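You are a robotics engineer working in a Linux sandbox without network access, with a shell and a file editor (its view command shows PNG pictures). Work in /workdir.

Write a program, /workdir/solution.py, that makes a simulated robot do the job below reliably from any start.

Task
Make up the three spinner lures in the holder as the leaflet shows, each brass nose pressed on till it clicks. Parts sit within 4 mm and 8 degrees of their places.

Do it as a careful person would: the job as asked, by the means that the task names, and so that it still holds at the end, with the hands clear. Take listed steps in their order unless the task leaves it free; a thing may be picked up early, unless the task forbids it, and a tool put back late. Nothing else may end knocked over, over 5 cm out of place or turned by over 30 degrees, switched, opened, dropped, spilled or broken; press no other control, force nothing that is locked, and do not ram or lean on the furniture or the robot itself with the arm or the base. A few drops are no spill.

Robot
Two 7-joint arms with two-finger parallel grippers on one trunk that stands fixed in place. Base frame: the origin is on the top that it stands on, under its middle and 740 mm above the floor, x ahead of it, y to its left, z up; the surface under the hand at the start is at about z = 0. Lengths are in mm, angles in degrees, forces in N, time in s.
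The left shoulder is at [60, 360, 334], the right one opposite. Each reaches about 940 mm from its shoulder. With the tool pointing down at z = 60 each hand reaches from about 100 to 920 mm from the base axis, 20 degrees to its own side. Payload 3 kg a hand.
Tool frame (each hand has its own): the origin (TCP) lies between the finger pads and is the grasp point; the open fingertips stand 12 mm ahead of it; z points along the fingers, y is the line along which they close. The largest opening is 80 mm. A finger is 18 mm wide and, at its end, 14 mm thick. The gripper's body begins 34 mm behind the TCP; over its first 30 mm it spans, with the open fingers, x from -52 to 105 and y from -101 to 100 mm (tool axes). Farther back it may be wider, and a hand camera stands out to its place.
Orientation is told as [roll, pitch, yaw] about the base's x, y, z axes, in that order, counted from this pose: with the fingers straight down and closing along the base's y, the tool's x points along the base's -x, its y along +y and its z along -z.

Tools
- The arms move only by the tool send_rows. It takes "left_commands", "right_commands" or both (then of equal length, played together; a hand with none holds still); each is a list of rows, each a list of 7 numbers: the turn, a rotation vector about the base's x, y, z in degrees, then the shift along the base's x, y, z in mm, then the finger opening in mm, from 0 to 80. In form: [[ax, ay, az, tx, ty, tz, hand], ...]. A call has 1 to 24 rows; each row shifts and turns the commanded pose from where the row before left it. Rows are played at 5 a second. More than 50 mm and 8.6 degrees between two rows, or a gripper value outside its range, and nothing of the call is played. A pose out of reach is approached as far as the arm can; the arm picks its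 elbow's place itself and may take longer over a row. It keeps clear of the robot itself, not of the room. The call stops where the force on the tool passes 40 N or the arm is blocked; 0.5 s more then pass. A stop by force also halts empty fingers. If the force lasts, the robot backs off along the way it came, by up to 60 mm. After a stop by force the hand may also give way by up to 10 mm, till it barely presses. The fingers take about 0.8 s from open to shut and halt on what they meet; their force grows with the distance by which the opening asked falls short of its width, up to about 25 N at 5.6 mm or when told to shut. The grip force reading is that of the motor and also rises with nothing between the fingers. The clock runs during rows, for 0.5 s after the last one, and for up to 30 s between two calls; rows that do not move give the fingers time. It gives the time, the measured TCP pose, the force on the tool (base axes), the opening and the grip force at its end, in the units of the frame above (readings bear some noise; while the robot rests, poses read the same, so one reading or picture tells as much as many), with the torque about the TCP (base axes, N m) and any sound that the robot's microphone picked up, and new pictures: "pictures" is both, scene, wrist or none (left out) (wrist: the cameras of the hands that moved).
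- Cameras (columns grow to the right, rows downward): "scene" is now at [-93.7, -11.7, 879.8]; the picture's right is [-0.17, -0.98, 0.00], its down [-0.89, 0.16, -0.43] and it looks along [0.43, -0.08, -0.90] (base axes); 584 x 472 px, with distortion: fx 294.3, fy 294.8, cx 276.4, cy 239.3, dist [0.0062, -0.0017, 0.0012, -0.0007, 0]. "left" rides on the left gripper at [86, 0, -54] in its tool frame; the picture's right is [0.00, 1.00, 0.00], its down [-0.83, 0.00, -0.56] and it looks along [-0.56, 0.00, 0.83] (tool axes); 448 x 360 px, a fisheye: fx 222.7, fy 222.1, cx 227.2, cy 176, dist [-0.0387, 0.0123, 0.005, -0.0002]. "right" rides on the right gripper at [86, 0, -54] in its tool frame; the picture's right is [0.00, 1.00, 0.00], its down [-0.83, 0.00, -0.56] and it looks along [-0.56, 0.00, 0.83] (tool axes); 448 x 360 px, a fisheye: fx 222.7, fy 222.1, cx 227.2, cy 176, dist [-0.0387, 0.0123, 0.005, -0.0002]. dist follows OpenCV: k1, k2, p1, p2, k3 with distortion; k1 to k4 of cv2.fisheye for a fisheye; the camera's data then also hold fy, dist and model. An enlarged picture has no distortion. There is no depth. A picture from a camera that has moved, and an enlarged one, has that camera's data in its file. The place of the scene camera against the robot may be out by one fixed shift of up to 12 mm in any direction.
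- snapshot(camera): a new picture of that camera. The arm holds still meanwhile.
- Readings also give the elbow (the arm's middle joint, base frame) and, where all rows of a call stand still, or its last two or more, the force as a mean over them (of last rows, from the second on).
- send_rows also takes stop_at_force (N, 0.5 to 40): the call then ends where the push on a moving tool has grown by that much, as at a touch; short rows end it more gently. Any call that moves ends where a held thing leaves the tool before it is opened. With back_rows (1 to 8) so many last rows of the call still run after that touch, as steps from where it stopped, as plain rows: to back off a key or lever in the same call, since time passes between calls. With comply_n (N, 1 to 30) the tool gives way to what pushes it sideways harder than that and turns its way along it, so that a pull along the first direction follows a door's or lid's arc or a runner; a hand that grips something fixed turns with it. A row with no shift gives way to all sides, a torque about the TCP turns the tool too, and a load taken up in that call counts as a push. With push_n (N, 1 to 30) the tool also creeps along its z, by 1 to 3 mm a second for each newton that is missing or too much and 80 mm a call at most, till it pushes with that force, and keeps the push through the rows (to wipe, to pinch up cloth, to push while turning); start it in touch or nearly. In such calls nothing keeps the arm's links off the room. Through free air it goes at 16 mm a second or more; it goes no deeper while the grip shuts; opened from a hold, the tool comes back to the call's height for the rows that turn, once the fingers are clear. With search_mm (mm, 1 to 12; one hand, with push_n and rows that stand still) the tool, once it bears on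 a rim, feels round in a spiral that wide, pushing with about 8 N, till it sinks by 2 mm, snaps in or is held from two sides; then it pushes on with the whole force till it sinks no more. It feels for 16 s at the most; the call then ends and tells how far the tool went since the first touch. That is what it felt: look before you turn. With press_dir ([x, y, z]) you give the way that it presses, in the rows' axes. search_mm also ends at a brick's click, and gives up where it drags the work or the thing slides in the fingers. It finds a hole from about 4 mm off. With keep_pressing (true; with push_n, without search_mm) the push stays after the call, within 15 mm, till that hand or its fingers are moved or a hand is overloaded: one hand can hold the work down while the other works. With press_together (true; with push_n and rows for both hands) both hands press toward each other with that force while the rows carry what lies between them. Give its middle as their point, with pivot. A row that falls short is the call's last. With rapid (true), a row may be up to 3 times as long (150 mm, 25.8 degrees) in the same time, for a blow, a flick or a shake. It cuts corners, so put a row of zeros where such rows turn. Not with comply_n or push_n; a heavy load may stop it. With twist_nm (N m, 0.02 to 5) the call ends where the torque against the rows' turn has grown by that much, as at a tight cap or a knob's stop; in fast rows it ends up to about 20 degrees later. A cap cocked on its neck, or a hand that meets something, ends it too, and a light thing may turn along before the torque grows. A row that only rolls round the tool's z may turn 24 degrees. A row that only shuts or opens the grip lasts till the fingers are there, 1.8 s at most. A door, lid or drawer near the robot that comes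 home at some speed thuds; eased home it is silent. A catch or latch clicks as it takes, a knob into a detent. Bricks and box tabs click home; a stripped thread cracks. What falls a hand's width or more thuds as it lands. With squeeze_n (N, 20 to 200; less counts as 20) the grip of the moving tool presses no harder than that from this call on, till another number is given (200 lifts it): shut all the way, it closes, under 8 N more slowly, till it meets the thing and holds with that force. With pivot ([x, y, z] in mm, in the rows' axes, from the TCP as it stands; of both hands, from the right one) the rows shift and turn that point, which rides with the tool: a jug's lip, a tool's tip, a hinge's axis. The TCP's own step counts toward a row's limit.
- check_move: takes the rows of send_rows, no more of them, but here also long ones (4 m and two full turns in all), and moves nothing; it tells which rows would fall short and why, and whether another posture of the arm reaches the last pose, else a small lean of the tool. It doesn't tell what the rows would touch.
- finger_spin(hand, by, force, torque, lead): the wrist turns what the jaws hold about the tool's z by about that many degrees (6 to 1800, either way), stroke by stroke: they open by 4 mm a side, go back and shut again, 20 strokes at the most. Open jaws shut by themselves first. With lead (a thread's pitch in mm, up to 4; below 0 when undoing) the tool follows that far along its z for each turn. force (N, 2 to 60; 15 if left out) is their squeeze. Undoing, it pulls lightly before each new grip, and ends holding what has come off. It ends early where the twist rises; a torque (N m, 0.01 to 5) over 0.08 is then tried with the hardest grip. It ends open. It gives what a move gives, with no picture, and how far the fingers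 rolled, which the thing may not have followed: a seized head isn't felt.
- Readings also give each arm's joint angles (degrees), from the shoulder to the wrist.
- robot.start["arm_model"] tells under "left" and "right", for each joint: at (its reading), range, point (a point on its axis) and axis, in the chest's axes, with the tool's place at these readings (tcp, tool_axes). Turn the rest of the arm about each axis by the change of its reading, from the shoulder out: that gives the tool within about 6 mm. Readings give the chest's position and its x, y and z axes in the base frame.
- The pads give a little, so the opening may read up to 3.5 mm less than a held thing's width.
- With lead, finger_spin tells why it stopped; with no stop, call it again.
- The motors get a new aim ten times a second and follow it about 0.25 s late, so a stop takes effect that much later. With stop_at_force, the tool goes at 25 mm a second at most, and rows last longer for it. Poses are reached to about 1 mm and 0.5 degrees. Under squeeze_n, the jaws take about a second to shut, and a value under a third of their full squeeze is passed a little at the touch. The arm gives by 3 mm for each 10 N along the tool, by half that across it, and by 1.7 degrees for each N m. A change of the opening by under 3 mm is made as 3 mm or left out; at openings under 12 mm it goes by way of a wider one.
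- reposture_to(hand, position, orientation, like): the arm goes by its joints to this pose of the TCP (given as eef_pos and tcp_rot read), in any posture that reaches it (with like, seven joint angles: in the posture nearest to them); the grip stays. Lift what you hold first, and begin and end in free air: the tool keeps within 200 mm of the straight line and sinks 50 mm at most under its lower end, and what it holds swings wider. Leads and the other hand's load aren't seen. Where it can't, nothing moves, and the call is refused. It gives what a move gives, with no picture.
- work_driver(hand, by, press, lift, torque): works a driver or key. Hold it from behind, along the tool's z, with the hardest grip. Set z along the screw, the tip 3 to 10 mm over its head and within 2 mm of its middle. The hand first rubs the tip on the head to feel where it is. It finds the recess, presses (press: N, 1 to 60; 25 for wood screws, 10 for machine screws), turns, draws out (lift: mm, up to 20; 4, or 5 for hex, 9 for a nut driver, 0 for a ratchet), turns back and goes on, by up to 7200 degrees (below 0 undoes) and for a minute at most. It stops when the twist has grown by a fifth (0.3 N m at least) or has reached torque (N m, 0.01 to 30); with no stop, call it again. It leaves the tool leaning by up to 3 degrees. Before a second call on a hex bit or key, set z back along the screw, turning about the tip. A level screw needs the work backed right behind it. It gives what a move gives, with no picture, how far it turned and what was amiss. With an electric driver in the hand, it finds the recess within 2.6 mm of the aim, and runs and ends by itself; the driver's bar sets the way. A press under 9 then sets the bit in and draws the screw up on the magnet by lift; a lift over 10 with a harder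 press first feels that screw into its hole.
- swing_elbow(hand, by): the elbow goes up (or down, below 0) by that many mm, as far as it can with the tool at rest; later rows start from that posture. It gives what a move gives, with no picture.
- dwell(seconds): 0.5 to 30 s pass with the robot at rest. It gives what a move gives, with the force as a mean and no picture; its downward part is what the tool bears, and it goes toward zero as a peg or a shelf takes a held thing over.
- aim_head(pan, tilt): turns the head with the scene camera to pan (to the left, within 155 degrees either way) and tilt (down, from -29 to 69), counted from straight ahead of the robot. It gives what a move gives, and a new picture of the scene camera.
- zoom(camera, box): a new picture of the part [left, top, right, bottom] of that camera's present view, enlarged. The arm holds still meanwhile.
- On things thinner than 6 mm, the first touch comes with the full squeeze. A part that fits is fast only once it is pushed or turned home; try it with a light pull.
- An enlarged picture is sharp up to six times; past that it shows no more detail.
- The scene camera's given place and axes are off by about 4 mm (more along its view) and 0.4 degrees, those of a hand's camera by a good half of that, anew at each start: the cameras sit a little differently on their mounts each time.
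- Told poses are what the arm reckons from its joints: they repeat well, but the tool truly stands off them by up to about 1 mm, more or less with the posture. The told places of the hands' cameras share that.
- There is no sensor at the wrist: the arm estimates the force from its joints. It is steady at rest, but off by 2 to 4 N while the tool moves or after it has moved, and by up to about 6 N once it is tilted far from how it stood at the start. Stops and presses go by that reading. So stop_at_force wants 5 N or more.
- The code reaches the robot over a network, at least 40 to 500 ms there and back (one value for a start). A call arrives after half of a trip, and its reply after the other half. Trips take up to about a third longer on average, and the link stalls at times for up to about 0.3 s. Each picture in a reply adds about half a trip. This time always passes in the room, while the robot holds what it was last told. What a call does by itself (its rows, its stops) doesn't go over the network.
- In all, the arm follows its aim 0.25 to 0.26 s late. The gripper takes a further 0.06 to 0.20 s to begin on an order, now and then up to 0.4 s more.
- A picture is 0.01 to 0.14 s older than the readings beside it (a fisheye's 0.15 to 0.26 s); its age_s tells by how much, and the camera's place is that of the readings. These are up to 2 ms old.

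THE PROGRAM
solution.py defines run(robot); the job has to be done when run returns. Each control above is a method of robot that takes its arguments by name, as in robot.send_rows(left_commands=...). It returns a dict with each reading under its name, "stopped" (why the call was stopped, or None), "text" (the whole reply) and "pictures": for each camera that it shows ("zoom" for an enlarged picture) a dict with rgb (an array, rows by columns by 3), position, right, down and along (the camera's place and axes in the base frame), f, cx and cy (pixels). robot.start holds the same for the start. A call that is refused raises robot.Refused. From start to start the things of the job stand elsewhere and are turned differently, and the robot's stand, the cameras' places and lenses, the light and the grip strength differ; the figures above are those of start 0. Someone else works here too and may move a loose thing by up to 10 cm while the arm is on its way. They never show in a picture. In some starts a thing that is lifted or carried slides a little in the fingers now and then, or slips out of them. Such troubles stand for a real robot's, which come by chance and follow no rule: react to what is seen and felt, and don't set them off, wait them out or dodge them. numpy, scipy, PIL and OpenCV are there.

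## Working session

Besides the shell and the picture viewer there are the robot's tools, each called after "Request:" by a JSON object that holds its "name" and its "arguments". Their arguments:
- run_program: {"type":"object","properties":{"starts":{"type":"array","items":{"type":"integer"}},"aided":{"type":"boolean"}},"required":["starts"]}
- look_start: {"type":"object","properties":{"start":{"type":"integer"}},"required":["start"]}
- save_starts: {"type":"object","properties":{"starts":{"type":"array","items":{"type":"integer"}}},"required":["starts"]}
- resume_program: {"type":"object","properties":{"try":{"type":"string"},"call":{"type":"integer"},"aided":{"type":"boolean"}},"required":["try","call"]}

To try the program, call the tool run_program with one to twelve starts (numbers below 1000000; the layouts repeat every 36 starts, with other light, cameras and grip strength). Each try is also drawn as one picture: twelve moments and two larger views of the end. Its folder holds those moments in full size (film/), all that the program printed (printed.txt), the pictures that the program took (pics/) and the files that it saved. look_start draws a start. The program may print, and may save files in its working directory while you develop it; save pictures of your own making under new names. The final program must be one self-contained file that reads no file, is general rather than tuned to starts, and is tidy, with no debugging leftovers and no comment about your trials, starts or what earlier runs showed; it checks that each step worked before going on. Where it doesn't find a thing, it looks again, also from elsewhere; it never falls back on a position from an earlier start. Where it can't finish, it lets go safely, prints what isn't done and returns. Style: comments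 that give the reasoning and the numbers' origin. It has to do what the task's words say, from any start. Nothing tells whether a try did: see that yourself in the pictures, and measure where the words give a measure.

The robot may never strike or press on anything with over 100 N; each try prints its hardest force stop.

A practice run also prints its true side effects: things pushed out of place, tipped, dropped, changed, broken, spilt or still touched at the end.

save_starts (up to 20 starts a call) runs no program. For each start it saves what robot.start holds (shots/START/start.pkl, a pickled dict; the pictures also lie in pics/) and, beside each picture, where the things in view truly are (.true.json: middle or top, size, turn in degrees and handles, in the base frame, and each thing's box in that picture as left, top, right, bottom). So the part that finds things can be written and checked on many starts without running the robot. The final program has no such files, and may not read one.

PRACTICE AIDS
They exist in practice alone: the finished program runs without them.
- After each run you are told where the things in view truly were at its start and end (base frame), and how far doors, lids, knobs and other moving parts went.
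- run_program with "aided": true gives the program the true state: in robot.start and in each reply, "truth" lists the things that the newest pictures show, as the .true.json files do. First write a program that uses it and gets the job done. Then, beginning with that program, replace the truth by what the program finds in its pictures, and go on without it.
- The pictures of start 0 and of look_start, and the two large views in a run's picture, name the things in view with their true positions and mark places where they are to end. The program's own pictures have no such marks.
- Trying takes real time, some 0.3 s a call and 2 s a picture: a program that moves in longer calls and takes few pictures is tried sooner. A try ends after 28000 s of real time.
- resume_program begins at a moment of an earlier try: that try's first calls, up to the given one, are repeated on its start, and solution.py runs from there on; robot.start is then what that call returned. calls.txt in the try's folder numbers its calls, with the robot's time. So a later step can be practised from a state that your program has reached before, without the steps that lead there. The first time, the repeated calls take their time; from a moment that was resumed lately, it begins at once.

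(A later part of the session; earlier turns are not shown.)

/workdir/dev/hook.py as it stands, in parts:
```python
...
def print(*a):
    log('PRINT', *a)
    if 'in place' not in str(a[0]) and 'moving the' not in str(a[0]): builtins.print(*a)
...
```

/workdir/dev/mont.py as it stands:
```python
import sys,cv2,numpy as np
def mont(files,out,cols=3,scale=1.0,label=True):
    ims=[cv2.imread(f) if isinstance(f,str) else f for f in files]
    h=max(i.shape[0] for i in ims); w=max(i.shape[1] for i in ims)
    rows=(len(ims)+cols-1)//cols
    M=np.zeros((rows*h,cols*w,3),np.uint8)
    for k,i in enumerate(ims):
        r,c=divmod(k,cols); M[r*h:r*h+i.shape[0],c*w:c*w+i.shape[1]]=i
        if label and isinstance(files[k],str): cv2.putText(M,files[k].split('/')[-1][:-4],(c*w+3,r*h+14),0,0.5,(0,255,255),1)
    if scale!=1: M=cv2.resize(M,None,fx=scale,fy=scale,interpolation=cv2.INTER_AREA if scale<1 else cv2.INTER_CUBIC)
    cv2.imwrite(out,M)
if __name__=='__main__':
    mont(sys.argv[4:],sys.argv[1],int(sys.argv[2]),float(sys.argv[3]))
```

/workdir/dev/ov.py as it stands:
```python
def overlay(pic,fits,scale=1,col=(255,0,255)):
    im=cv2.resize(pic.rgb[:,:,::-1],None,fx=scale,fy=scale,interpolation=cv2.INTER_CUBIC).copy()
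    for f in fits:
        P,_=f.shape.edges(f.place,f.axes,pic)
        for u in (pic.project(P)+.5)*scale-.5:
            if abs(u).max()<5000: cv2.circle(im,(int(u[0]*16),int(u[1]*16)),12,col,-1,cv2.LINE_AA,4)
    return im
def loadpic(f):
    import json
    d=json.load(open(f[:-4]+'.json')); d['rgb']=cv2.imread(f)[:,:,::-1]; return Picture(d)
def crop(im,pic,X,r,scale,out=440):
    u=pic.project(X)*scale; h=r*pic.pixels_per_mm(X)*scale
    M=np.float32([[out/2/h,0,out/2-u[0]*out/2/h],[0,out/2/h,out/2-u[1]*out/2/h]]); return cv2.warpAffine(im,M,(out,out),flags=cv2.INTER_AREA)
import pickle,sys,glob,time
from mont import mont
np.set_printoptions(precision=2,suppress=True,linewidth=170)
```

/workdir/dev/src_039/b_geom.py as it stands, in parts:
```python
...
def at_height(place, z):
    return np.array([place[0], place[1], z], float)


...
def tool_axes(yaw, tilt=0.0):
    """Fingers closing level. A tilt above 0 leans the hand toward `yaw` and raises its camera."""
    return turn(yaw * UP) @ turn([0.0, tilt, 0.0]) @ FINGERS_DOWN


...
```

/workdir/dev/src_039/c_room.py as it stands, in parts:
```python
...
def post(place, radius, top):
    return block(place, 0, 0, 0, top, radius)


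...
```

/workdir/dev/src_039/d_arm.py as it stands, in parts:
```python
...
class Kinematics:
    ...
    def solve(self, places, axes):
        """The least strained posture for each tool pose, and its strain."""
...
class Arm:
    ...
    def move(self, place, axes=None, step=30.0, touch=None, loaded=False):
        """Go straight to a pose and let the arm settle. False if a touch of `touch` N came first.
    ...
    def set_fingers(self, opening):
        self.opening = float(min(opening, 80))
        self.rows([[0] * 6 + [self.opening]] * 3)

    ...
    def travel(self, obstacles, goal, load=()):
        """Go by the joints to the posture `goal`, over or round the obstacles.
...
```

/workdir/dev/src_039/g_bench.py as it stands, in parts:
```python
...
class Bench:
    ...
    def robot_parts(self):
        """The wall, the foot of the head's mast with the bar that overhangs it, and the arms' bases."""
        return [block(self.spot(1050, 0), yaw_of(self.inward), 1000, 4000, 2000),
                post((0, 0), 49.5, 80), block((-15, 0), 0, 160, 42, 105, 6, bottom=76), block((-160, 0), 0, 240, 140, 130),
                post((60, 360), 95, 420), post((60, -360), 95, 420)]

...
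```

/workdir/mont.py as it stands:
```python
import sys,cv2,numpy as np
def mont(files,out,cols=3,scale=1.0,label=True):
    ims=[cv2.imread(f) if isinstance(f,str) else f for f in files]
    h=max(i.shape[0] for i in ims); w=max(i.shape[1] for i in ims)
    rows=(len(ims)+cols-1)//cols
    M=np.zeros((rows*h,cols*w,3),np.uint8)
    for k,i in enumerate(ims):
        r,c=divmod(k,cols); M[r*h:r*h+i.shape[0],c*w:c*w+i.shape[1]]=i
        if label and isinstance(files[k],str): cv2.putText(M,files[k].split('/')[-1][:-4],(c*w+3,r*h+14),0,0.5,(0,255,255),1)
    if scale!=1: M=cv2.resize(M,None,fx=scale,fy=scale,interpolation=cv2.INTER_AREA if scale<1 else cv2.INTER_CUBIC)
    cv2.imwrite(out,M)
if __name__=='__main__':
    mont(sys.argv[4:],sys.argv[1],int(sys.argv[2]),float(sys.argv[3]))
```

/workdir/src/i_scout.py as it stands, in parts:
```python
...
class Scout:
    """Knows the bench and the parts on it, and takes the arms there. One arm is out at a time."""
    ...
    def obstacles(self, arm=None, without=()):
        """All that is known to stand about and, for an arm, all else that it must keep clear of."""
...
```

```bash
cd /workdir && cat src/d_arm.py
```

```text
# ---------------------------------------------------------------------------------------------
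# The arms
# ---------------------------------------------------------------------------------------------

# The most that each joint turns in one call. Short stretches pin the robot's own path to the checked one.
STRIDE = np.array([35, 30, 40, 35, 70, 60, 110])


class Kinematics:
    """An arm's joints, from the robot's own model. All methods work on many postures at once."""

    def __init__(self, start, side):
        model = start["arm_model"][side]
        chest, origin = np.array(start["chest axes"]).T, np.array(start["chest position"])
        self.at, self.limits = np.array(model["at"]), np.array(model["range"])
        self.points = np.array(model["point"]) @ chest.T + origin
        self.axes = unit(np.array(model["axis"]) @ chest.T)
        self.tcp = chest @ model["tcp"] + origin
        self.tool = chest @ np.array(model["tool_axes"]).T
        self.crosses = [np.cross(np.eye(3), axis) for axis in self.axes]

    def forward(self, postures):
        """Tool places and axes, and a point on each joint's axis with that axis."""
        rotation, shift = np.tile(np.eye(3), (len(postures), 1, 1)), np.zeros((len(postures), 3))
        points, axes = [], []
        for point, axis, cross, angle in zip(self.points, self.axes, self.crosses, np.radians(postures - self.at).T):
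            points.append(rotation @ point + shift)
            axes.append(rotation @ axis)
            angle = angle[:, None, None]
            rotation = rotation @ (np.eye(3) + np.sin(angle) * cross + (1 - np.cos(angle)) * (cross @ cross))
            shift = points[-1] - rotation @ point
        return rotation @ self.tcp + shift, rotation @ self.tool, np.stack(points, 1), np.stack(axes, 1)

    def margins(self, postures):
        return np.minimum(postures - self.limits[:, 0], self.limits[:, 1] - postures)

    def refine(self, places, axes, postures):
        """Postures for the tool poses, from first guesses, and their strain (inf: out of reach).

        Damped least squares. The spare freedom keeps the joints off their limits and the elbow
        upright, for there the robot's own solver follows straight rows without swinging it.
        """
        postures, lever, steps = np.array(postures, float), 300.0, 28
        for step in range(steps):
            place, tool, points, joint_axes = self.forward(postures)
            error = np.c_[places - place, lever * np.radians(turn_between(tool, axes))]
            miss = np.linalg.norm(error, axis=1)
            error *= (130 / np.maximum(miss, 130))[:, None]
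            jacobian = np.concatenate([np.cross(joint_axes, place[:, None] - points), lever * joint_axes], axis=2)
            inverse = jacobian @ np.linalg.inv(np.swapaxes(jacobian, 1, 2) @ jacobian + 25 * np.eye(6))
            ease = 0.4 * np.sign(self.limits.mean(axis=1) - postures) * np.maximum(20 - self.margins(postures), 0)
            ease[:, 2:4] = postures[:, 2:4] * [-0.2, 0]
            ease *= step < steps - 5
            error -= np.radians(np.einsum("nj,njk->nk", ease, jacobian))
            postures += np.degrees(np.einsum("njk,nk->nj", inverse, error)) + ease
            postures = np.clip(postures, *self.limits.T)
        margins = self.margins(postures)
        strain = np.maximum(20 - margins, 0).sum(axis=1) + np.abs(postures) @ [0, 0, 0.3, 0, 0.04, 0, 0]
        # Straight rows need reach to spare. The elbow is stretched at 27 degrees, and 55 leave 20 mm;
        # the wrist is stretched at 0.
        strain += np.maximum(75 - postures[:, 3], 0) + np.maximum(20 - postures[:, 5], 0)
        sound = (margins.min(axis=1) > 4) & (np.abs(postures[:, 2]) < 45) & (postures[:, 3] > 55) & (postures[:, 5] > 10)
        return postures, np.where((miss < 0.5) & sound, strain, np.inf)

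    def solve(self, places, axes):
        """The least strained posture for each tool pose, and its strain."""
        places, axes, rolls = np.asarray(places), np.asarray(axes), (-160, -45, 70)
        guesses = np.repeat([[[0.0, 15, 0, 120, 0, 45, roll]] for roll in rolls], len(places), axis=1)
        guesses[..., 0] = self.axes[0, 2] * yaw_of((places - self.points[0]).T)
        postures, strain = self.refine(np.vstack([places] * len(rolls)), np.vstack([axes] * len(rolls)),
                                       guesses.reshape(-1, 7))
        best = strain.reshape(len(rolls), -1).argmin(axis=0) * len(places) + np.arange(len(places))
        return postures[best], strain[best]

    def link_balls(self, postures):
        """Balls for the wrist and the outer half of the forearm, and their radii."""
        _, _, points, axes = self.forward(postures)
        elbow, wrist, pitch_axis = points[:, 3], points[:, 5], axes[:, 5]
        balls = [wrist + 35 * pitch_axis, wrist - 35 * pitch_axis, 0.75 * wrist + 0.25 * elbow, (wrist + elbow) / 2]
        return np.stack(balls, axis=1).astype(np.float32), np.full(len(balls), 70, np.float32)


@dataclass(eq=False)
class Pose:
    """A tool pose for an arm. `posture` holds the tool `rise` above it."""
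    arm: "Arm"
    place: np.ndarray
    axes: np.ndarray
    rise: float
    posture: np.ndarray
    room: float  # the hand's clearance
    cost: float

    @property
    def price(self):
        """The cost, and more where a posture much like this one has gone wrong before."""
        return self.cost + sum(80 * np.exp(-np.sum((self.posture - bad) ** 2) / 25 ** 2) for bad in self.arm.shunned)

    def shun(self):
        self.arm.shunned.append(self.posture)


class Arm:
    """One arm with its hand and camera. It follows the commanded pose, as rows are relative to it."""

    def __init__(self, robot, side, home, hub):
        """`home` is the posture it is parked in, `hub` a place where the hand is free to turn."""
        self.robot, self.side, self.home, self.hub = robot, side, np.array(home, float), hub
        self.joints = Kinematics(robot.start, side)
        self.base, self.home_place = self.joints.points[0], self.joints.forward(self.home[None])[0][0]
        self.heard, self.shunned, self.trail = [], [], []
        self.read(robot.start)
        self.aim, self.aim_axes, self.opening = self.place, self.axes, min(self.gap, 80.0)
        data = robot.start["pictures"].get(side) or robot.snapshot(camera=side)["pictures"][side]
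        self.camera = Picture(data)
        self.mount = self.axes.T @ (self.camera.eye - self.place), self.axes.T @ self.camera.axes
        self.camera_error = np.zeros(6)

    def read(self, reply):
        side = self.side
        self.place = np.array(reply[f"{side}_eef_pos"], float)
        self.axes = Rotation.from_euler("xyz", reply[f"{side}_tcp_rot"], degrees=True).as_matrix() @ FINGERS_DOWN
        self.posture = np.array(reply[f"{side}_joint angles"], float)
        self.force = np.array(reply[f"{side}_contact_force"], float)
        self.gap = reply[f"{side}_finger_gap"]
        self.stopped = reply.get("stopped")
        if reply.get("heard"):
            self.heard.append(str(reply["heard"]))

    def halt(self):
        """After a stop the robot takes the measured pose for the commanded one."""
        self.aim, self.aim_axes = self.place, self.axes
        if "left the tool" in (self.stopped or ""):
            raise Slipped("the part has slipped from the fingers")

    def rows(self, rows, **options):
        self.read(self.robot.send_rows(**{f"{self.side}_commands": np.asarray(rows, float).tolist()}, **options))

    def move(self, place, axes=None, step=30.0, touch=None, loaded=False):
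        """Go straight to a pose and let the arm settle. False if a touch of `touch` N came first.

        A `loaded` arm is pressing on something, so it is not expected to arrive.
        """
        place, axes = np.array(place, float), self.aim_axes if axes is None else axes
        shift, rotation = place - self.aim, turn_between(self.aim_axes, axes)
        count = int(max(np.linalg.norm(shift) / step, np.linalg.norm(rotation) / 8)) + 1
        rows = [[*rotation / count, *shift / count, self.opening]] * count + [[0] * 6 + [self.opening]] * 2
        for first in range(0, len(rows), 24):
            self.rows(rows[first:first + 24], **({"stop_at_force": touch} if touch else {}))
            if self.stopped:
                self.halt()
                if touch and "force" in self.stopped:
                    return False
                raise Setback(f"the {self.side} arm {self.stopped}")
        self.aim, self.aim_axes = place, axes
        astray = np.linalg.norm(self.place - place) > 3 or np.linalg.norm(turn_between(self.axes, axes)) > 2.5
        if astray and not loaded:
            self.halt()
            raise Setback(f"the {self.side} arm fell short")
        return True

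    def trim(self, place):
        """Take up the half millimetre by which friction in the joints leaves the tool off its aim."""
        for _ in range(2):
            if level_distance(self.place, place) > 0.25 or abs(self.place[2] - place[2]) > 0.5:
                self.move(self.aim + place - self.place)

    def set_fingers(self, opening):
        self.opening = float(min(opening, 80))
        self.rows([[0] * 6 + [self.opening]] * 3)

    def rate(self, obstacles, places, axes, opening, rise=0.0, shifts=((0, 0, 0),)):
        """A Pose for each of the tool poses, to be come down on from `rise` above it.

        The cost grows with strain and tightness. It is inf where the arm cannot go, or the hand is
        not clear at each of the `shifts`, which are given in its own axes.
        """
        places, axes = np.reshape(places, (-1, 3)), np.reshape(axes, (-1, 3, 3))
        opening, rise = np.broadcast_to(opening, len(places)), np.broadcast_to(rise, len(places))
        postures, cost = np.zeros((len(places), 7)), np.full(len(places), np.inf)
        room = np.full(len(places), ROOMY)
        for shift in shifts:
            free = room >= TIGHT
            balls = hand_balls((places + axes @ shift)[free], axes[free], opening[free])
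            room[free] = np.minimum(room[free], clearance(obstacles, *balls))
        free = room >= TIGHT
        if free.any():
            low, strain = self.joints.solve(places[free], axes[free])
            postures[free], strain_above = self.joints.refine((places + np.outer(rise, UP))[free], axes[free], low)
            links, radii = self.joints.link_balls(low)
            least = np.minimum(room[free], clearance(obstacles, links, radii))
            # The robot may refuse to bring its wrist within some 230 of the other arm's shoulder.
            crowding = np.maximum(235 - level_distance(links.T, self.base * [1, -1, 1]).min(axis=0), 0)
            strain = np.maximum(strain, strain_above) + 1.5 * crowding
            cost[free] = np.where(least >= TIGHT, strain + 100 / np.maximum(least, TIGHT), np.inf)
        return [Pose(self, *values) for values in zip(places, axes, rise, postures, room, cost)]

    def stopovers(self, ends):
        """Postures to go by between two: above each end, on to the hub, drawn up high, and the way it came."""
        places, axes, _, _ = self.joints.forward(ends)
        raised = [places + lift * UP for lift in (50, 130, 230)]
        targets = raised + [raised[1] + share * (self.hub - raised[1]) for share in (0.2, 0.5, 1)]
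        postures, strain = self.joints.refine(np.vstack(targets), *(np.concatenate([v] * len(targets)) for v in (axes, ends)))
        drawn_up = [np.array([end[0], -15, 0, 115, 0, 80, end[6]]) for end in ends]
        return [*postures[np.isfinite(strain)], *drawn_up, *self.trail]

    def route(self, obstacles, goal, load, barred):
        """The shortest clear way to a posture by the stopovers (A*), as a list of postures."""
        def balls(postures):
            hand = hand_balls(*self.joints.forward(postures)[:2], self.gap, load)
            return [np.concatenate(pair, axis=axis) for pair, axis in zip(zip(hand, self.joints.link_balls(postures)), (1, 0))]

        def length(a, b):
            return np.linalg.norm((b - a) / STRIDE)

        # Keep 8 mm over and beside everything, or what the ends of the way leave of that.
        ends, things = np.array([self.posture, goal]), []
        at_ends = balls(ends)
        for thing in [*obstacles, post(self.base, 2000, 0)]:
            room = clearance([thing.grown(0, 8)], *at_ends).min()
            things.append(thing.grown(7, 8) if room >= 8 else thing.grown(min(clearance([thing], *at_ends).min(), 8) - 1, 0))

        def clear(a, b):
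            return (not any(length(a, c) + length(b, d) < 0.3 for c, d in barred)
                    and clearance(things, *balls(np.linspace(a, b, int(np.abs(b - a).max() / 2) + 4))).min() >= 0)

        stops, queue, reached = [*ends, *self.stopovers(ends)], [(0, 0, [0])], set()
        while queue:
            _, gone, path = heapq.heappop(queue)
            if path[-1] in reached or len(path) > 1 and not clear(stops[path[-2]], stops[path[-1]]):
                continue
            if path[-1] == 1:
                return [stops[index] for index in path]
            reached.add(path[-1])
            for index, stop in enumerate(stops):
                further = gone + length(stops[path[-1]], stop) + 0.5
                heapq.heappush(queue, (further + length(stop, goal), further, path + [index]))
        raise Setback(f"no clear way for the {self.side} arm")

    def travel(self, obstacles, goal, load=()):
        """Go by the joints to the posture `goal`, over or round the obstacles.

        `load` holds balls (x, y, z, radius) in the tool frame that stand for a carried thing.
        """
        barred = []  # stretches that the robot has refused, as it keeps clear of itself
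        for _ in range(3):
            route = self.route(obstacles, goal, load, barred)
            try:
                for a, b in zip(route, route[1:]):
                    for posture in np.linspace(a, b, int(np.ceil((np.abs(b - a) / STRIDE).max())) + 1)[1:]:
                        self.reposture(posture)
                return
            except self.robot.Refused:
                barred += [(a, b), (self.posture, b)]
        raise Setback(f"the {self.side} arm refuses the way")

    def reposture(self, posture):
        (place,), (axes,), _, _ = self.joints.forward(posture[None])
        angles = Rotation.from_matrix(axes @ FINGERS_DOWN).as_euler("xyz", degrees=True)
        self.read(self.robot.reposture_to(hand=self.side, position=place.tolist(), orientation=angles.tolist(),
                                          like=posture.tolist()))
        if self.stopped or np.linalg.norm(self.place - place) > 3:
            self.halt()
            raise Setback(f"the {self.side} arm {self.stopped or 'fell short'}")
        self.aim, self.aim_axes, self.trail = place, axes, [*self.trail[-5:], posture]

    def look(self, place, reach):
        """An enlarged picture of what lies within `reach` of the place.

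        The camera's place is reckoned from the tool's, so that eye and hand share their error. The
        place told with a picture wanders against the tool by up to 3 mm from posture to posture.
        """
        self.camera.eye, self.camera.axes = self.place + self.axes @ self.mount[0], self.axes @ self.mount[1]
        reply = self.robot.zoom(camera=self.side, box=self.camera.corrected(self.camera_error).box_round(place, reach))
        picture = Picture(reply["pictures"]["zoom"])
        picture.eye, picture.axes = self.camera.eye, self.camera.axes
        return picture.corrected(self.camera_error)

    def look_twice(self, place, reach, spread, aside=0):
        """Two such pictures, from `spread` to either side of the present pose, or of one `aside` from the camera."""
        middle, pictures = self.aim + aside * np.cross(self.aim_axes[:, 1], UP), []
        for side in (-spread, spread):
            self.move(middle + side * self.aim_axes[:, 1])
            pictures.append(self.look(place, reach))
        return pictures
```

View /workdir/start0/pics/000_scene.png

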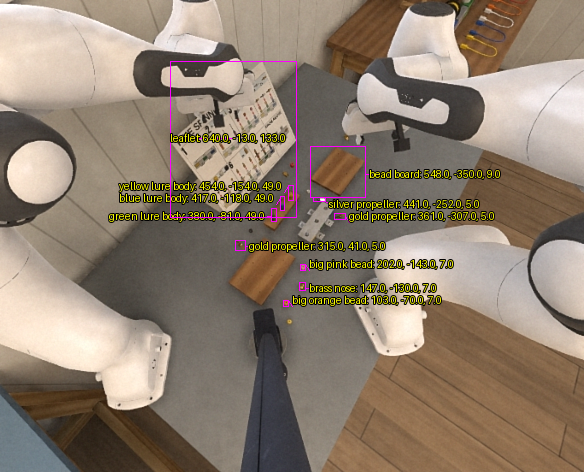

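```bash
cd /workdir && ls runs | tail -22 && ls runs/*start337* | head -30 && ls runs/*start337*/film && ls runs/*start337*/pics | head -30; cat dev/lib.py | head -60
```

```text
037_start297
037_start298
037_start299
038_start298
039_start324
039_start325
039_start326
039_start327
039_start328
039_start329
039_start330
039_start331
040_start332
040_start333
040_start334
040_start335
040_start336
040_start337
040_start338
040_start339
040_start340
040_start341
calls.txt
film
film.png
log.txt
pics
printed.txt
save.pkl
solution.py
00_0s.png
01_65s.png
02_151s.png
03_293s.png
04_538s.png
05_708s.png
06_978s.png
07_1342s.png
08_1842s.png
09_2153s.png
10_2516s.png
11_2783s.png
000_left.json
000_left.png
000_right.json
000_right.png
000_scene.json
000_scene.png
011_scene.json
011_scene.png
012_zoom.json
012_zoom.png
013_zoom.json
013_zoom.png
014_zoom.json
014_zoom.png
015_zoom.json
015_zoom.png
016_zoom.json
016_zoom.png
017_zoom.json
017_zoom.png
018_zoom.json
018_zoom.png
019_zoom.json
019_zoom.png
026_zoom.json
026_zoom.png
029_zoom.json
029_zoom.png
034_zoom.json
034_zoom.png
import pickle,sys,glob,time,json,os
sys.path.insert(0,'/workdir/dev')
import numpy as np
from mont import mont
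np.set_printoptions(precision=2,suppress=True,linewidth=170)
exec(''.join(open(f).read() for f in sorted(glob.glob('/workdir/src/*.py')))); exec(open('/workdir/dev/ov.py').read())
def dec(d):
    p=object.__new__(Picture); p.rgb=cv2.imdecode(d['png'],1); p.eye,p.axes,p.focal,p.centre=d['eye'],d['axes'],d['focal'],d['centre']; p.fisheye=False; p.edge_maps={}; return p
class FakeRobot:
    Refused=RuntimeError
    def __init__(s,start): s.start=dict(start); s.start['pictures']={k:dict(rgb=np.zeros((360,448,3),np.uint8),position=[0,0,0],right=[1,0,0],down=[0,1,0],along=[0,0,1],f=222,cx=224,cy=180) for k in('left','right')}
def loadrun(d,cls=None):
    D=pickle.load(open(d+'/data.pkl','rb')); r=FakeRobot(D['start']); b=(cls or Bench)(r)
    b.tiles=[dec(t) for t in D['tiles']]; b.holder=Fit(HOLDER,*D['holder']); b.rack=Fit(RACK,*D['rack']); b.boards=[Fit(BOARD,*x) for x in D['boards']]; b.leaflet=D['leaf']
    return D,r,b
```

View /workdir/runs/040_start337/film.png

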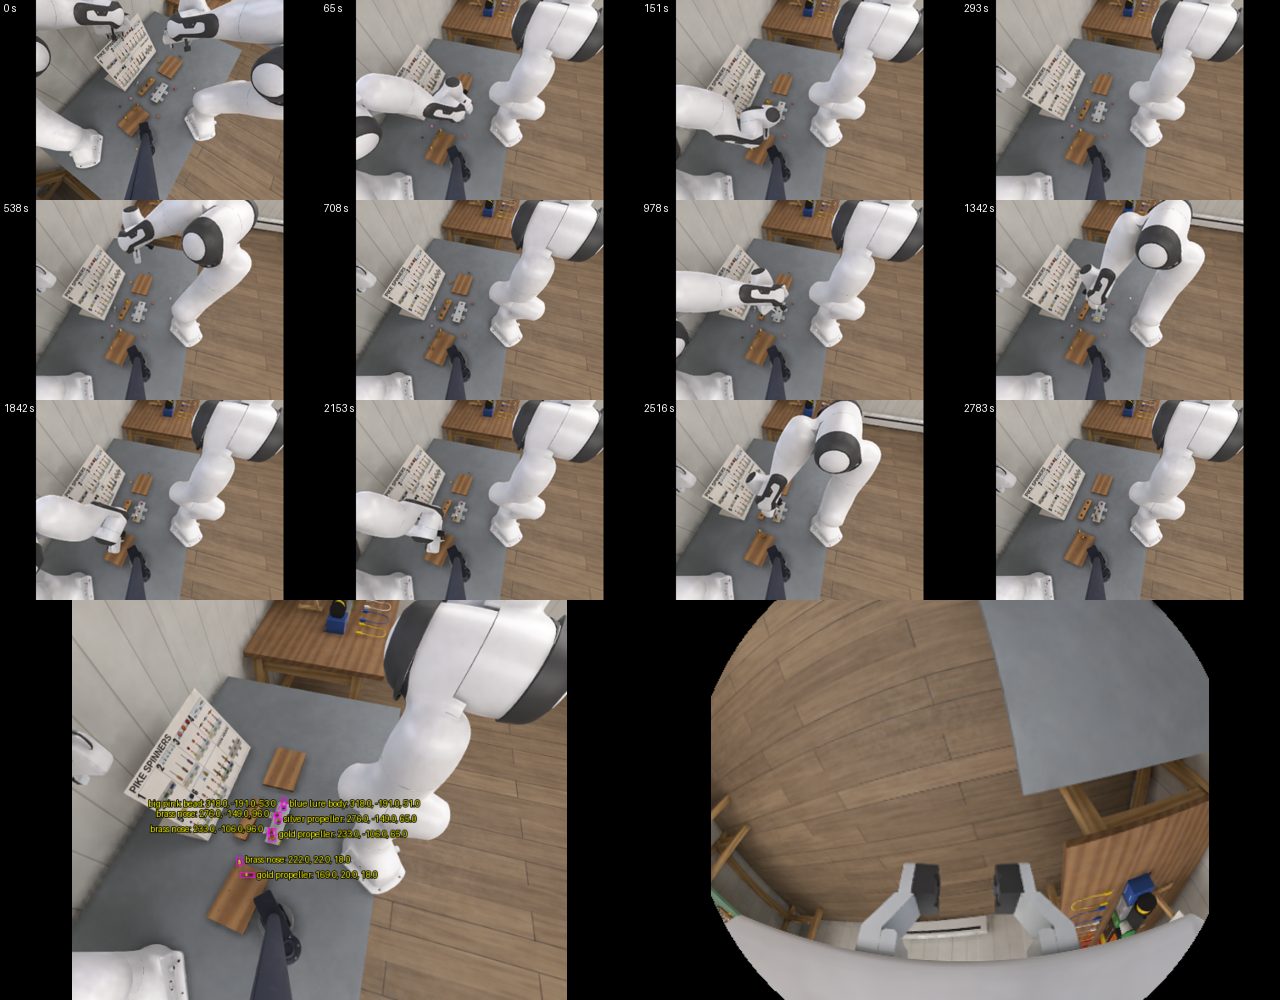

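```bash
cd /workdir && cat dev/sim.py | head -150; cat dev/hook.py
```

```text
# kinematic stand-in for the robot: checks the planning on the shown layouts and on random ones
exec(open('/workdir/dev/lib.py').read())
import copy, builtins, traceback
W={**pickle.load(open('/workdir/dev/world0.pkl','rb')),**pickle.load(open('/workdir/dev/world1.pkl','rb'))}
DIRS=sorted(W,key=lambda s:s[-3:]); SH={s.name:s for s in SEAT}
try: LITE=pickle.load(open('/workdir/dev/lite.pkl','rb'))
except FileNotFoundError:
    LITE={}
    for d in DIRS:
        D=pickle.load(open('/workdir/'+d+'/data.pkl','rb')); LITE[d]=dict(start={k:v for k,v in D['start'].items() if k!='pictures'},leaf=D['leaf'])
    pickle.dump(LITE,open('/workdir/dev/lite.pkl','wb'))
VERB=int(os.environ.get('V',0))
def say(*a):
    if VERB: builtins.print('[%d]'%R.calls,*a,flush=True)
def print(*a):
    say('PRINT',*a)
    if 'in place' not in str(a[0]) and 'is done' not in str(a[0]): R.notes.append(str(a[0]))
def tinted(f,c): return replace(f,mismatch={k:0. if k==c else 30. for k in PALETTE[f.shape]},share=.9,length=50)
class Sim(FakeRobot):
    def __init__(s,d,seed):
        super().__init__(LITE[d]['start']); s.d=d; s.calls=s.pics=s.picks=0; s.notes=[]; s.held=None; s.rng=np.random.default_rng(seed); s.seed=seed
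        s.k={a:Kinematics(s.start,a) for a in('left','right')}; s.q={a:np.array(s.start[a+'_joint angles'],float) for a in s.k}; s.gap={a:80. for a in s.k}; s.on=[]; s.heard=None; s.worst=0
    def populate(s,job):
        b=job.bench; w=W[s.d]; b.leaflet=LITE[s.d]['leaf']
        b.holder,b.rack,*b.boards=[Fit(sh,*x) for sh,x in zip((HOLDER,RACK,BOARD,BOARD),w['big'])]; s.job=job
        parts=[Fit(SH[n],p,a) for n,p,a,m,_ in w['parts'] if s.seed==0 or n=='body']; s.parts=parts
        if os.environ.get('AT'):
            parts[:]=[p for p in parts if p.shape is not SMALL_BEAD]; parts.append(Fit(SMALL_BEAD,np.array([*eval(os.environ['AT']),0.]),np.eye(3)))
        if os.environ.get('MAST'):
            rng=s.rng; sh=[BIG_BEAD,SMALL_BEAD,PROPELLER,NOSE][rng.integers(4)]; parts[:]=[p for p in parts if p.shape is not sh]; b_=b
            while True:
                f=Fit(sh,rng.uniform(55,125)*heading(yaw_of(b.along)+rng.uniform(-70,70)),turn(rng.uniform(0,360)*UP)@turn([0,90*(sh is NOSE),0])); f=replace(f,place=f.place-f.points[:,2].min()*UP)
                if min(beside(t,f.points).min() for t in b.obstacles() if not t.bottom)>1: parts.append(f); s.notes.append('MAST %s %s'%(sh.name,np.round(f.middle[:2]))); break
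        for sh in SEAT:
            while sum(p.shape is sh for p in parts)<3: parts.append(s.scatter(sh))
            for p,c in zip([p for p in parts if p.shape is sh],s.rng.permutation(PALETTE[sh])): p.__dict__.update(tinted(p,c).__dict__)
    def scatter(s,sh,near=None,spread=100):
        b=s.job.bench
        while True:
            X=b.spot(s.rng.uniform(-65,310),s.rng.uniform(20,790)) if near is None else at_height(near+s.rng.uniform(-spread,spread,3),0)
            lying=sh in (NOSE,BODY) or s.rng.random()<(.04 if near is None else .5)
            f=Fit(sh,X,turn(s.rng.uniform(0,360)*UP)@turn([0,90*lying,0] if sh is not PROPELLER else [90*lying,0,0])); f=replace(f,place=f.place-f.points[:,2].min()*UP)
            things=b.obstacles()+[t for p in s.parts+s.on for t in footprints(p)]
            for bd in b.boards:
                if beside(b.outline(bd),f.points).max()<-2: f=replace(f,place=f.place+12*UP); things.remove(b.outline(bd))
            if min(beside(t,f.points).min()-(30 if t.top>120 else 0) for t in things)>(4 if near is None else 1) and level_distance(X,b.spot(-212,297))>155: return f
    def reply(s):
        s.calls+=1; out={'stopped':None,'heard':s.heard}; s.heard=None
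        for a,k in s.k.items():
            p,A,_,_=k.forward(s.q[a][None]); out.update({a+'_eef_pos':p[0],a+'_tcp_rot':Rotation.from_matrix(A[0]@FINGERS_DOWN).as_euler('xyz',degrees=True),a+'_joint angles':s.q[a],a+'_contact_force':np.zeros(3),a+'_finger_gap':s.gap[a]})
        if s.calls>2500: raise SystemExit
        return out
    def check(s,a,qs,what):
        if s.job.bench.holder is None or not s.job.scout.lures: return
        p,A,_,_=s.k[a].forward(qs); things=s.job.bench.obstacles()+[t for f in s.parts+s.on if what=='travel' or level_distance(f.middle,p[-1])>45 and level_distance(f.middle,p[0])>45 for t in footprints(f)]
        c=clearance(things,*hand_balls(p,A,s.gap[a])).min()
        if c<-1.5: s.notes.append('HIT %s %.0f at call %d'%(what,c,s.calls)); say(s.notes[-1])
    def reposture_to(s,hand,position,orientation,like):
        s.check(hand,np.linspace(s.q[hand],like,5),'travel'); s.q[hand]=np.array(like); s.slip(hand); return s.reply()
    def slip(s,a):
        if s.held and s.rng.random()<SLIP:
            p=s.k[a].forward(s.q[a][None])[0][0]
            if 1: f=s.scatter(s.held.shape,p,60); s.parts.append(tinted(f,s.held.colour)); s.held=None; s.gap[a]=0; s.notes.append('slip')
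    def send_rows(s,stop_at_force=None,**kw):
        (key,rows),=kw.items(); a=key[:-9]; rows=np.array(rows); k=s.k[a]; (p,),(A,),_,_=k.forward(s.q[a][None]); q0=s.q[a]
        if np.abs(rows[:,:6]).max()>0:
            for r in rows: p=p+r[3:6]; A=turn(r[:3])@A
            q,_=k.refine(p[None],A[None],q0[None]); s.q[a]=q[0]; s.check(a,np.linspace(q0,q[0],4),'rows')
            if s.held and s.held.shape is NOSE and abs(s.held.carried(p,A).place[2]-82)<1.5: s.heard='snap'
        o=rows[-1,6]
        if o==0 and s.gap[a]>0 and not s.held:
            f=min(s.parts,key=lambda f:level_distance(f.middle,p),default=None); s.gap[a]=0
            if f and s.want and f.shape is s.want.held.shape and np.linalg.norm(f.seen_from(p,A).middle-s.want.held.middle)<4: s.parts.remove(f); s.held=replace(s.want.held,mismatch=f.mismatch); s.gap[a]=s.want.width-.4; s.picks+=1
        elif o>0:
            s.gap[a]=o
            if s.held:
                f=s.held.carried(p,A); s.held=None; l=[l for l in s.job.scout.lures if level_distance(l.hole,f.place)<3]
                if l: s.on.append(replace(f,place=at_height(l[0].hole,SEAT[f.shape])))
                else:
                    s.parts.append(landed(f,s.job.bench.ground(f.middle)))
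        return s.reply()
def look(s,place,reach): R.calls+=1; R.pics+=1; return None
Arm.look=look
def set_up(s):
    R.populate(R.job); b=s.bench
    for a in s.arms: R.q[a.side]=a.home.copy(); R.gap[a.side]=30.; a.read(R.reply()); a.aim,a.aim_axes,a.opening=a.place,a.axes,30.; a.mount=np.array([86,0,-54.]),np.eye(3)
    s.unsure=[block(b.rack.place,yaw_of(b.rack.axes[:,0]),104,0,96,20)]
    s.lures=[Lure(k,b.holder.place+b.holder.axes@[(k-1)*60,0,24]) for k in range(3)]; R.calls+=60
Scout.set_up=set_up; Scout.correct_head=lambda s:None; Bench.photograph=lambda s:None; Bench.map=lambda s:None; Bench.uncorrected=lambda s,p:p
Bench.blobs=lambda s,p,st:[(.5,at_height(f.middle,8)) for f in R.parts if not(f.shape is BODY and f.tilt<20)]
def recognise(pictures,place,shapes,obstacles,reach=14):
    c=[f for f in R.parts if f.shape in shapes and level_distance(f.middle,place)<reach]; return replace(min(c,key=lambda f:level_distance(f.middle,place))) if c else None
def find_standing(guesses,pictures,hidden,reach,heights=(0,),sway=1):
    c=[f for f in R.parts+R.on if f.shape is guesses[0].shape and level_distance(f.place,guesses[0].place)<reach]; return replace(c[0]) if c else None
def find_hole(place,pictures): return Fit(HOLE,place,np.eye(3))
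Job.look_in_hand=lambda s:(look(0,0,0),True)[1]
def pdesc(p): return '%s cost %.0f room %.1f yaw %.0f tilt %.0f nw %s q %s' % (p.arm.side, p.cost, p.room, yaw_of(p.axes[:, 1]) - 90, np.degrees(np.arctan2(p.axes[2, 0], -p.axes[2, 2])), nw(p.place), np.round(p.posture))
def nw(p): return np.round([p@R.job.bench.inward,p@R.job.bench.along]).astype(int)
_pick=Job.pick
def pick(s,part,grip):
    R.want=grip; say('pick',part.shape.name,'tilt %.0f'%part.tilt,nw(part.middle),'open %.0f'%grip.opening,pdesc(grip.pose))
    if grip.pose.cost>60: R.notes.append('dear %s %s %.0f r%.1f'%(part.shape.name,nw(part.middle),grip.pose.cost,grip.pose.room))
    _pick(s,part,grip)
Job.pick=pick
_shove=Job.shove
def shove(s,part,d):
    R.want=None; say('shove',part.shape.name,nw(part.middle),'by',nw(d.shift),'stroke',d.stroke.round().tolist(),s.grip and s.grip.tilt,pdesc(d.pose)); R.notes.append('%s %s %s %.0f r%.1f'%('paddle' if s.grip else 'drag' if d.from_above else 'shove',part.shape.name,nw(part.middle),d.pose.cost,d.pose.room))
    _shove(s,part,d)
    f=min(R.parts,key=lambda f:level_distance(f.middle,part.middle)); f.place=f.place+d.shift; f.place[2]+=s.bench.ground(f.middle)-f.points[:,2].min()
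Job.shove=shove
_go=Scout.go
def go(s,poses,load=()):
    p=_go(s,poses,load)
    if load: say('  to',pdesc(p))
    return p
Scout.go=go
SLIP=float(os.environ.get('SLIP',0))
def one(i,seed):
    global R
    R=Sim(DIRS[i],seed); t=time.process_time(); job=R.job=Job(R)
    if os.environ.get('PREP'): job.advance=lambda *a:sys.exit()
    try: job.do(); job.attempt(job.scout.park)
    except SystemExit: R.notes.append('CAP')
    except Exception: traceback.print_exc()
    from collections import Counter
    builtins.print(i,seed,'OK ' if len(R.on)==15 else 'FAIL','calls',R.calls,'pics',R.pics,'picks',R.picks,'cpu %.0f'%(time.process_time()-t),'MB %.0f'%(__import__('resource').getrusage(0).ru_maxrss/1e3),'|','; '.join('%s%s'%(k,' x%d'%v if v>1 else '') for k,v in Counter(R.notes).items()),flush=True)
    return job
if __name__=='__main__':
    for a in sys.argv[1:]:
        i,seed=a.split(':')
        for i in (range(*map(int,i.split('-'))) if '-' in i else [int(i)]): one(i,int(seed))


# ======================= development hooks (not part of the final program) =======================
import pickle, time, builtins, traceback
np.set_printoptions(precision=2, suppress=True, linewidth=200)
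CAP = 1700; LOG = open('log.txt', 'w'); STATE = dict(n=0, t=0, truth={}, img=0); SAVE = []
def log(*a): LOG.write('[%d %.0fs] ' % (STATE['n'], STATE['t']) + ' '.join(map(str, a)) + '\n'); LOG.flush()
def print(*a):
    log('PRINT', *a)
    if 'in place' not in str(a[0]) and 'moving the' not in str(a[0]): builtins.print(*a)
def enc(p): return dict(png=cv2.imencode('.png', p.rgb)[1], eye=p.eye, axes=p.axes, focal=p.focal, centre=p.centre)
class Spy:
    def __init__(s, robot): s.r = robot; s.start = robot.start; s.Refused = robot.Refused
    def __getattr__(s, k):
        def f(**kw):
            if STATE['n'] > CAP: raise SystemExit('call cap')
            r = getattr(s.r, k)(**kw); STATE['n'] += 1; STATE['t'] = r.get('t', STATE['t'])
            if r.get('truth') is not None and r.get('pictures'): STATE['truth'] = r['truth']
            if r.get('stopped'): log('   stopped:', r['stopped'][:90], [(sd, r[sd + '_eef_pos'], r[sd + '_contact_force']) for sd in ('left', 'right') if sd + '_commands' in kw or kw.get('hand') == sd])
            if r.get('heard'): log('   heard:', r['heard'])
            return r
        return f
def near_truth(fit):
    T = [t for t in STATE['truth'] or [] if fit.shape.name.split()[-1] in t['name'] and 'board' not in t['name']]
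    c = fit.place + fit.axes[:, 2] * fit.shape.points[:, 2].max() / 2
    if not T: return None
    t = min(T, key=lambda t: np.linalg.norm(t['centre'] - c)); return t['name'], c - t['centre'], t['tilt']
def desc(fit):
    if fit is None: return 'None'
    return '%s %s share %.2f at %s tilt %.1f yaw %.0f | %s' % (fit.colour if fit.mismatch else '', fit.shape.name, fit.share, fit.place, fit.tilt, yaw_of(fit.axes[:, 0]), near_truth(fit))
def pdesc(p): return '%s cost %.0f room %.1f yaw %.0f tilt %.0f at %s q %s' % (p.arm.side, p.cost, p.room, yaw_of(p.axes[:, 1]) - 90, np.degrees(np.arctan2(p.axes[2, 0], -p.axes[2, 2])), p.place, np.round(p.posture))
import collections; RECENT = collections.deque(maxlen=2)
def keep(kind, fit, count, **more):
    SAVE.append(dict(kind=kind, n=STATE['n'], pics=[enc(p) for p in list(RECENT)[-count:]], truth=STATE['truth'],
                     fit=fit and (fit.shape.name, fit.place, fit.axes, fit.share), **more))
def wrap(owner, name, before=None, after=None):
    old = getattr(owner, name) if owner else globals()[name]
    def f(*a, **k):
        t = time.process_time()
        if before: before(*a, **k)
        r = old(*a, **k)
        if after: after(r, time.process_time() - t, *a, **k)
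        return r
    setattr(owner, name, f) if owner else globals().__setitem__(name, f)
wrap(Arm, 'look', after=lambda r, t, *a, **k: RECENT.append(r))
wrap(Scout, 'calibrate', after=lambda r, t, s, arm: log('calibrated', arm.side, len(r), arm.camera_error, s.bench.holder.place, '%.0fs' % t))
wrap(Scout, 'correct_head', after=lambda r, t, s: log('head', s.bench.camera_error, len(s.sightings), 'rack', s.bench.rack.place, 'boards', [b.place for b in s.bench.boards]))
wrap(Scout, 'read_marks', after=lambda r, t, s, p: log('lures', [(l.mark, l.hole) for l in s.lures]))
wrap(Scout, 'search_hiding_places', before=lambda s: log('HIDING', [x.name for x in s.missing()])); wrap(Scout, 'survey', before=lambda s: log('SURVEY')); wrap(Scout, 'sweep', before=lambda s, p: log('SWEEP', len(p)))
wrap(Scout, 'inspect', after=lambda r, t, s, place, *a, **k: (log(' inspect', s.active.side, 'nw', np.round([place @ s.bench.inward, place @ s.bench.along]), desc(r), '%.0fs' % t), keep('inspect', r, 2, place=place)))
wrap(Job, 'choose', after=lambda r, t, *a: log(' choose', r[1], r[0] and (getattr(r[0], 'opening', 'SHOVE'), pdesc(r[0].pose)), '%.0fs' % t))
wrap(Job, 'pick', before=lambda s, part, g: log(' pick', part.shape.name, g.opening, pdesc(g.pose)), after=lambda r, t, s, *a: log('  gap', s.arm.gap, 'held', s.grip.held.place))
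_held = {}
wrap(Job, 'look_in_hand', before=lambda s: _held.update(h=s.grip.held),
     after=lambda ok, t, s: (r := s.grip.held.carried(s.arm.place, s.arm.axes), log('  in hand', desc(r), 'moved', s.grip.held.middle - _held['h'].middle, 'gap', s.arm.gap, 'fitted' if s.grip.held is not _held['h'] else 'NOFIT'),
                            keep('hand', r, 1, held=(_held['h'].place, _held['h'].axes), tool=(s.arm.place, s.arm.axes), gap=s.arm.gap)))
wrap(Job, 'find_entry', after=lambda r, t, s, lure: (log('  entry', None if r is None else r - lure.hole, s.arm.side, np.round(s.arm.posture), 'tilt %.0f' % np.degrees(np.arctan2(s.arm.axes[2, 0], -s.arm.axes[2, 2]))), keep('entry', None, 2, entry=r, hole=lure.hole, stack=len(lure.parts))))
wrap(None, 'find_standing', after=lambda r, t, g, *a, **k: (log('   upright', desc(r)), keep('upright', r, 2, guess=(g[0].shape.name, g[0].place, g[0].axes))) if len(a) > 3 else log('   up share', r and round(r.share, 2)))
wrap(Job, 'let_go', before=lambda s, z, **k: log('  let go at', s.arm.place, 'F', s.arm.force, 'gap', s.arm.gap, 'tilt %.0f' % np.degrees(np.arctan2(s.arm.axes[2, 0], -s.arm.axes[2, 2])), 'part', s.grip.held.carried(s.arm.place, s.arm.axes).place, 'tilt %.0f' % s.grip.held.carried(s.arm.place, s.arm.axes).tilt))
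wrap(Job, 'press', after=lambda r, t, s, lure: log('  pressed', lure.clicked, s.arm.place))
wrap(Job, 'shove', before=lambda s, part, d: log(' shove', desc(part), 'by', d.shift, 'stroke', d.stroke.round(1).tolist(), 'paddle' if s.grip else 'DRAG' * d.from_above, pdesc(d.pose)), after=lambda r, t, s, *a: log('  shoved to', s.scout.parts[-1].middle))
wrap(Job, 'way_to_shift', after=lambda r, t, s, part, arms, later=False: log(' shift?', part.shape.name, part.middle, 'later' * later, '%.0f' % r[0], type(r[1]).__name__, '%.0fs' % t))
_move = Arm.move
def _m(s, place, axes=None, step=30.0, touch=None, loaded=False):
    r = _move(s, place, axes, step, touch, loaded)
    if loaded: log('    loaded aim', s.aim, 'at', s.place, 'F', s.force, 'gap', s.gap)
    return r
Arm.move = _m
_run = run
def run(robot):
    try: _run(Spy(robot))
    except SystemExit: log('CAP'); builtins.print('CAP')
    except Exception: log(traceback.format_exc()); raise
    finally: pickle.dump(SAVE, open('save.pkl', 'wb')); log('cpu %.0f' % time.process_time(), 'MB', __import__('resource').getrusage(0).ru_maxrss // 1000)

_travel = Arm.travel
def _t(s, obstacles, goal, load=()):
    try: _travel(s, obstacles, goal, load)
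    except Setback as e: log('   travel:', e, np.round(s.posture), np.round(goal)); raise
Arm.travel = _t
_attempt = Job.attempt
def _a(s, *a):
    r = _attempt(s, *a)
    if r is not None and not isinstance(r, Setback): log('EXCEPTION', ''.join(traceback.format_exception(r)))
    return r
Job.attempt = _a
```

```bash
cd /workdir && cat mk.sh && cat src/b_geom.py | sed -n 1,93p && cat dev/x_drop.py | head -30
```

```text
#!/bin/sh
cd /workdir; cat src/*.py "$@" > solution.py; python -m pyflakes solution.py 2>/dev/null; python -c "import ast;ast.parse(open('/workdir/solution.py').read())"
# ---------------------------------------------------------------------------------------------
# Geometry and pictures
# ---------------------------------------------------------------------------------------------

FINGERS_DOWN = np.diag([-1.0, 1.0, -1.0])  # the tool's axes at roll = pitch = yaw = 0


def unit(v):
    return v / np.maximum(np.linalg.norm(v, axis=-1, keepdims=True), 1e-9)


def heading(yaw):
    return np.array([np.cos(np.radians(yaw)), np.sin(np.radians(yaw)), 0.0])


def yaw_of(v):
    return np.degrees(np.arctan2(v[1], v[0]))


def level_distance(a, b):
    return np.hypot(a[0] - b[0], a[1] - b[1])


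def at_height(place, z):
    return np.array([place[0], place[1], z], float)


def turn(rotation_vector):
    return cv2.Rodrigues(np.radians(np.array(rotation_vector, float)))[0]


def turn_between(old, new):
    """The rotation vector that takes the old axes to the new ones."""
    rotation = new @ np.swapaxes(old, -1, -2)
    skew = (rotation - np.swapaxes(rotation, -1, -2))[..., [2, 0, 1], [1, 2, 0]]
    angle = np.arctan2(np.linalg.norm(skew, axis=-1), np.einsum("...ii", rotation) - 1)
    return unit(skew) * np.degrees(angle)[..., None]


def tool_axes(yaw, tilt=0.0):
    """Fingers closing level. A tilt above 0 leans the hand toward `yaw` and raises its camera."""
    return turn(yaw * UP) @ turn([0.0, tilt, 0.0]) @ FINGERS_DOWN


class Picture:
    """A picture with its camera's place (`eye`) and axes (columns: right, down, along)."""

    def __init__(self, data):
        self.rgb = np.ascontiguousarray(data["rgb"])
        self.eye = np.array(data["position"], float)
        self.axes = np.array([data["right"], data["down"], data["along"]], float).T
        self.focal = np.array([data["f"], data.get("fy", data["f"])], float)
        self.centre = np.array([data["cx"], data["cy"]], float)
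        self.fisheye = data.get("model") == "fisheye"
        self.edge_maps = {}

    def corrected(self, error):
        """The same picture from a camera shifted by error[:3] and turned by error[3:] (own axes)."""
        other = object.__new__(Picture)
        other.__dict__.update(self.__dict__)
        other.eye = self.eye + self.axes @ error[:3]
        other.axes = self.axes @ turn(error[3:])
        return other

    def project(self, points):
        """Pixels of the points. All measuring is done in enlarged pictures, which have no
        distortion; whole ones only serve to aim these, so their few pixels of it are left out."""
        local = (points - self.eye) @ self.axes
        if self.fisheye:
            off_axis = np.linalg.norm(local[..., :2], axis=-1, keepdims=True)
            return self.centre + self.focal * unit(local[..., :2]) * np.arctan2(off_axis, local[..., 2:])
        return self.centre + self.focal * local[..., :2] / np.maximum(local[..., 2:], 1e-6)

    def pixels_per_mm(self, place):
        return self.focal[0] / ((place - self.eye) @ self.axes[:, 2])

    def sample(self, points):
        """Colours at a 2-D array of points, and which of these lie in the picture."""
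        pixels = self.project(points).astype(np.float32)
        size = np.array(self.rgb.shape[1::-1])
        inside = ((pixels >= 1) & (pixels <= size - 2)).all(axis=-1)
        return cv2.remap(self.rgb, pixels[..., 0], pixels[..., 1], cv2.INTER_LINEAR), inside

    def box_round(self, place, reach):
        """The box to enlarge so as to see all that lies within `reach` of the place."""
        corners = self.project(place + reach * np.vstack([self.axes.T[:2], -self.axes.T[:2]]))
        size = np.array(self.rgb.shape[1::-1], float) - 1
        # Past six times an enlargement shows no more detail.
        half = np.clip(np.ptp(corners, axis=0).max() / 2, size.max() / 14, size.min() / 2)
        middle = np.clip(self.project(place), half, size - half)
        return [float(v) for v in (*(middle - half), *(middle + half))]



# experiment: let bodies fall on purpose, to practise the recovery
DROPS = dict(n=0, rng=None)
_thread = Job.thread
def _th(s, lure):
    if s.grip.held.shape is BODY and DROPS['n'] < 3 and not getattr(lure, 'dropped', False):
        lure.dropped = True; DROPS['n'] += 1; arm = s.arm
        rng = DROPS['rng'] = DROPS['rng'] or np.random.default_rng(int(abs(s.scout.parts[0].place[0]) * 100))
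        pose = min((p for _, p in threadings(arm, [s.grip], lure, s.bench.holder, s.scout.obstacles(arm, lure.parts.values()))), key=lambda p: p.price)
        share = rng.uniform(0.1, 0.95); goal = arm.posture + share * (pose.posture - arm.posture)
        arm.move(arm.aim + 15 * UP)
        (p,), (a,), _, _ = arm.joints.forward(goal[None]); q, _ = arm.joints.refine((p + 20 * UP)[None], a[None], goal[None])
        arm.travel(s.scout.obstacles(arm), q[0], s.grip.load)
        log('DROP at', arm.place, 'share %.2f' % share); arm.set_fingers(14); arm.set_fingers(0)
    return _thread(s, lure)
Job.thread = _th
_adv = Job.advance
def _ad(s, shape, lure, attempt):
    if shape is not BODY: s.scout.park(); s.scout.bench.robot.snapshot(camera='scene'); raise SystemExit
    return _adv(s, shape, lure, attempt)
Job.advance = _ad
Job.prepare = lambda s: None
```

```bash
cd /workdir && cp -r src dev/src_040 && cat > dev/x_mast.py <<'EOF'

# experiment: pictures of the mast from the side
def run(robot):
    scout = Scout(robot); bench = scout.bench
    for arm in scout.arms:
        arm.move(at_height(arm.place, max(arm.place[2], 400)), step=45); arm.set_fingers(80); arm.travel(bench.obstacles(), arm.home)
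    arm = scout.arms[0]; s = bench.side
    for place, yaw, tilt in (((380, 0, 450), 180, -35), ((330, 250 * s, 420), 180 + 35 * s, -40), ((-230, 330 * s, 420), -80 * s, -45), ((-230, 300 * s, 420), -80 * s, 0), ((-250, 250 * s, 250), -70 * s, -30), ((-350, 230 * s, 420), -40 * s, -30)):
        axes = tool_axes(yaw, tilt)
        q, strain = arm.joints.solve([np.array(place, float)], [axes])
        print(place, yaw, tilt, q, strain)
        if np.isfinite(strain[0]):
            try:
                arm.travel([bench.robot_parts()[0], post((-80, 0), 120, 1200)], q[0]); robot.snapshot(camera=arm.side)
            except Exception as e: print(e)
    robot.aim_head(pan=60, tilt=69); robot.aim_head(pan=150, tilt=69); robot.aim_head(pan=-90, tilt=69); robot.aim_head(pan=0, tilt=69)
EOF
./mk.sh dev/x_mast.py
```

```text
(no output)
```

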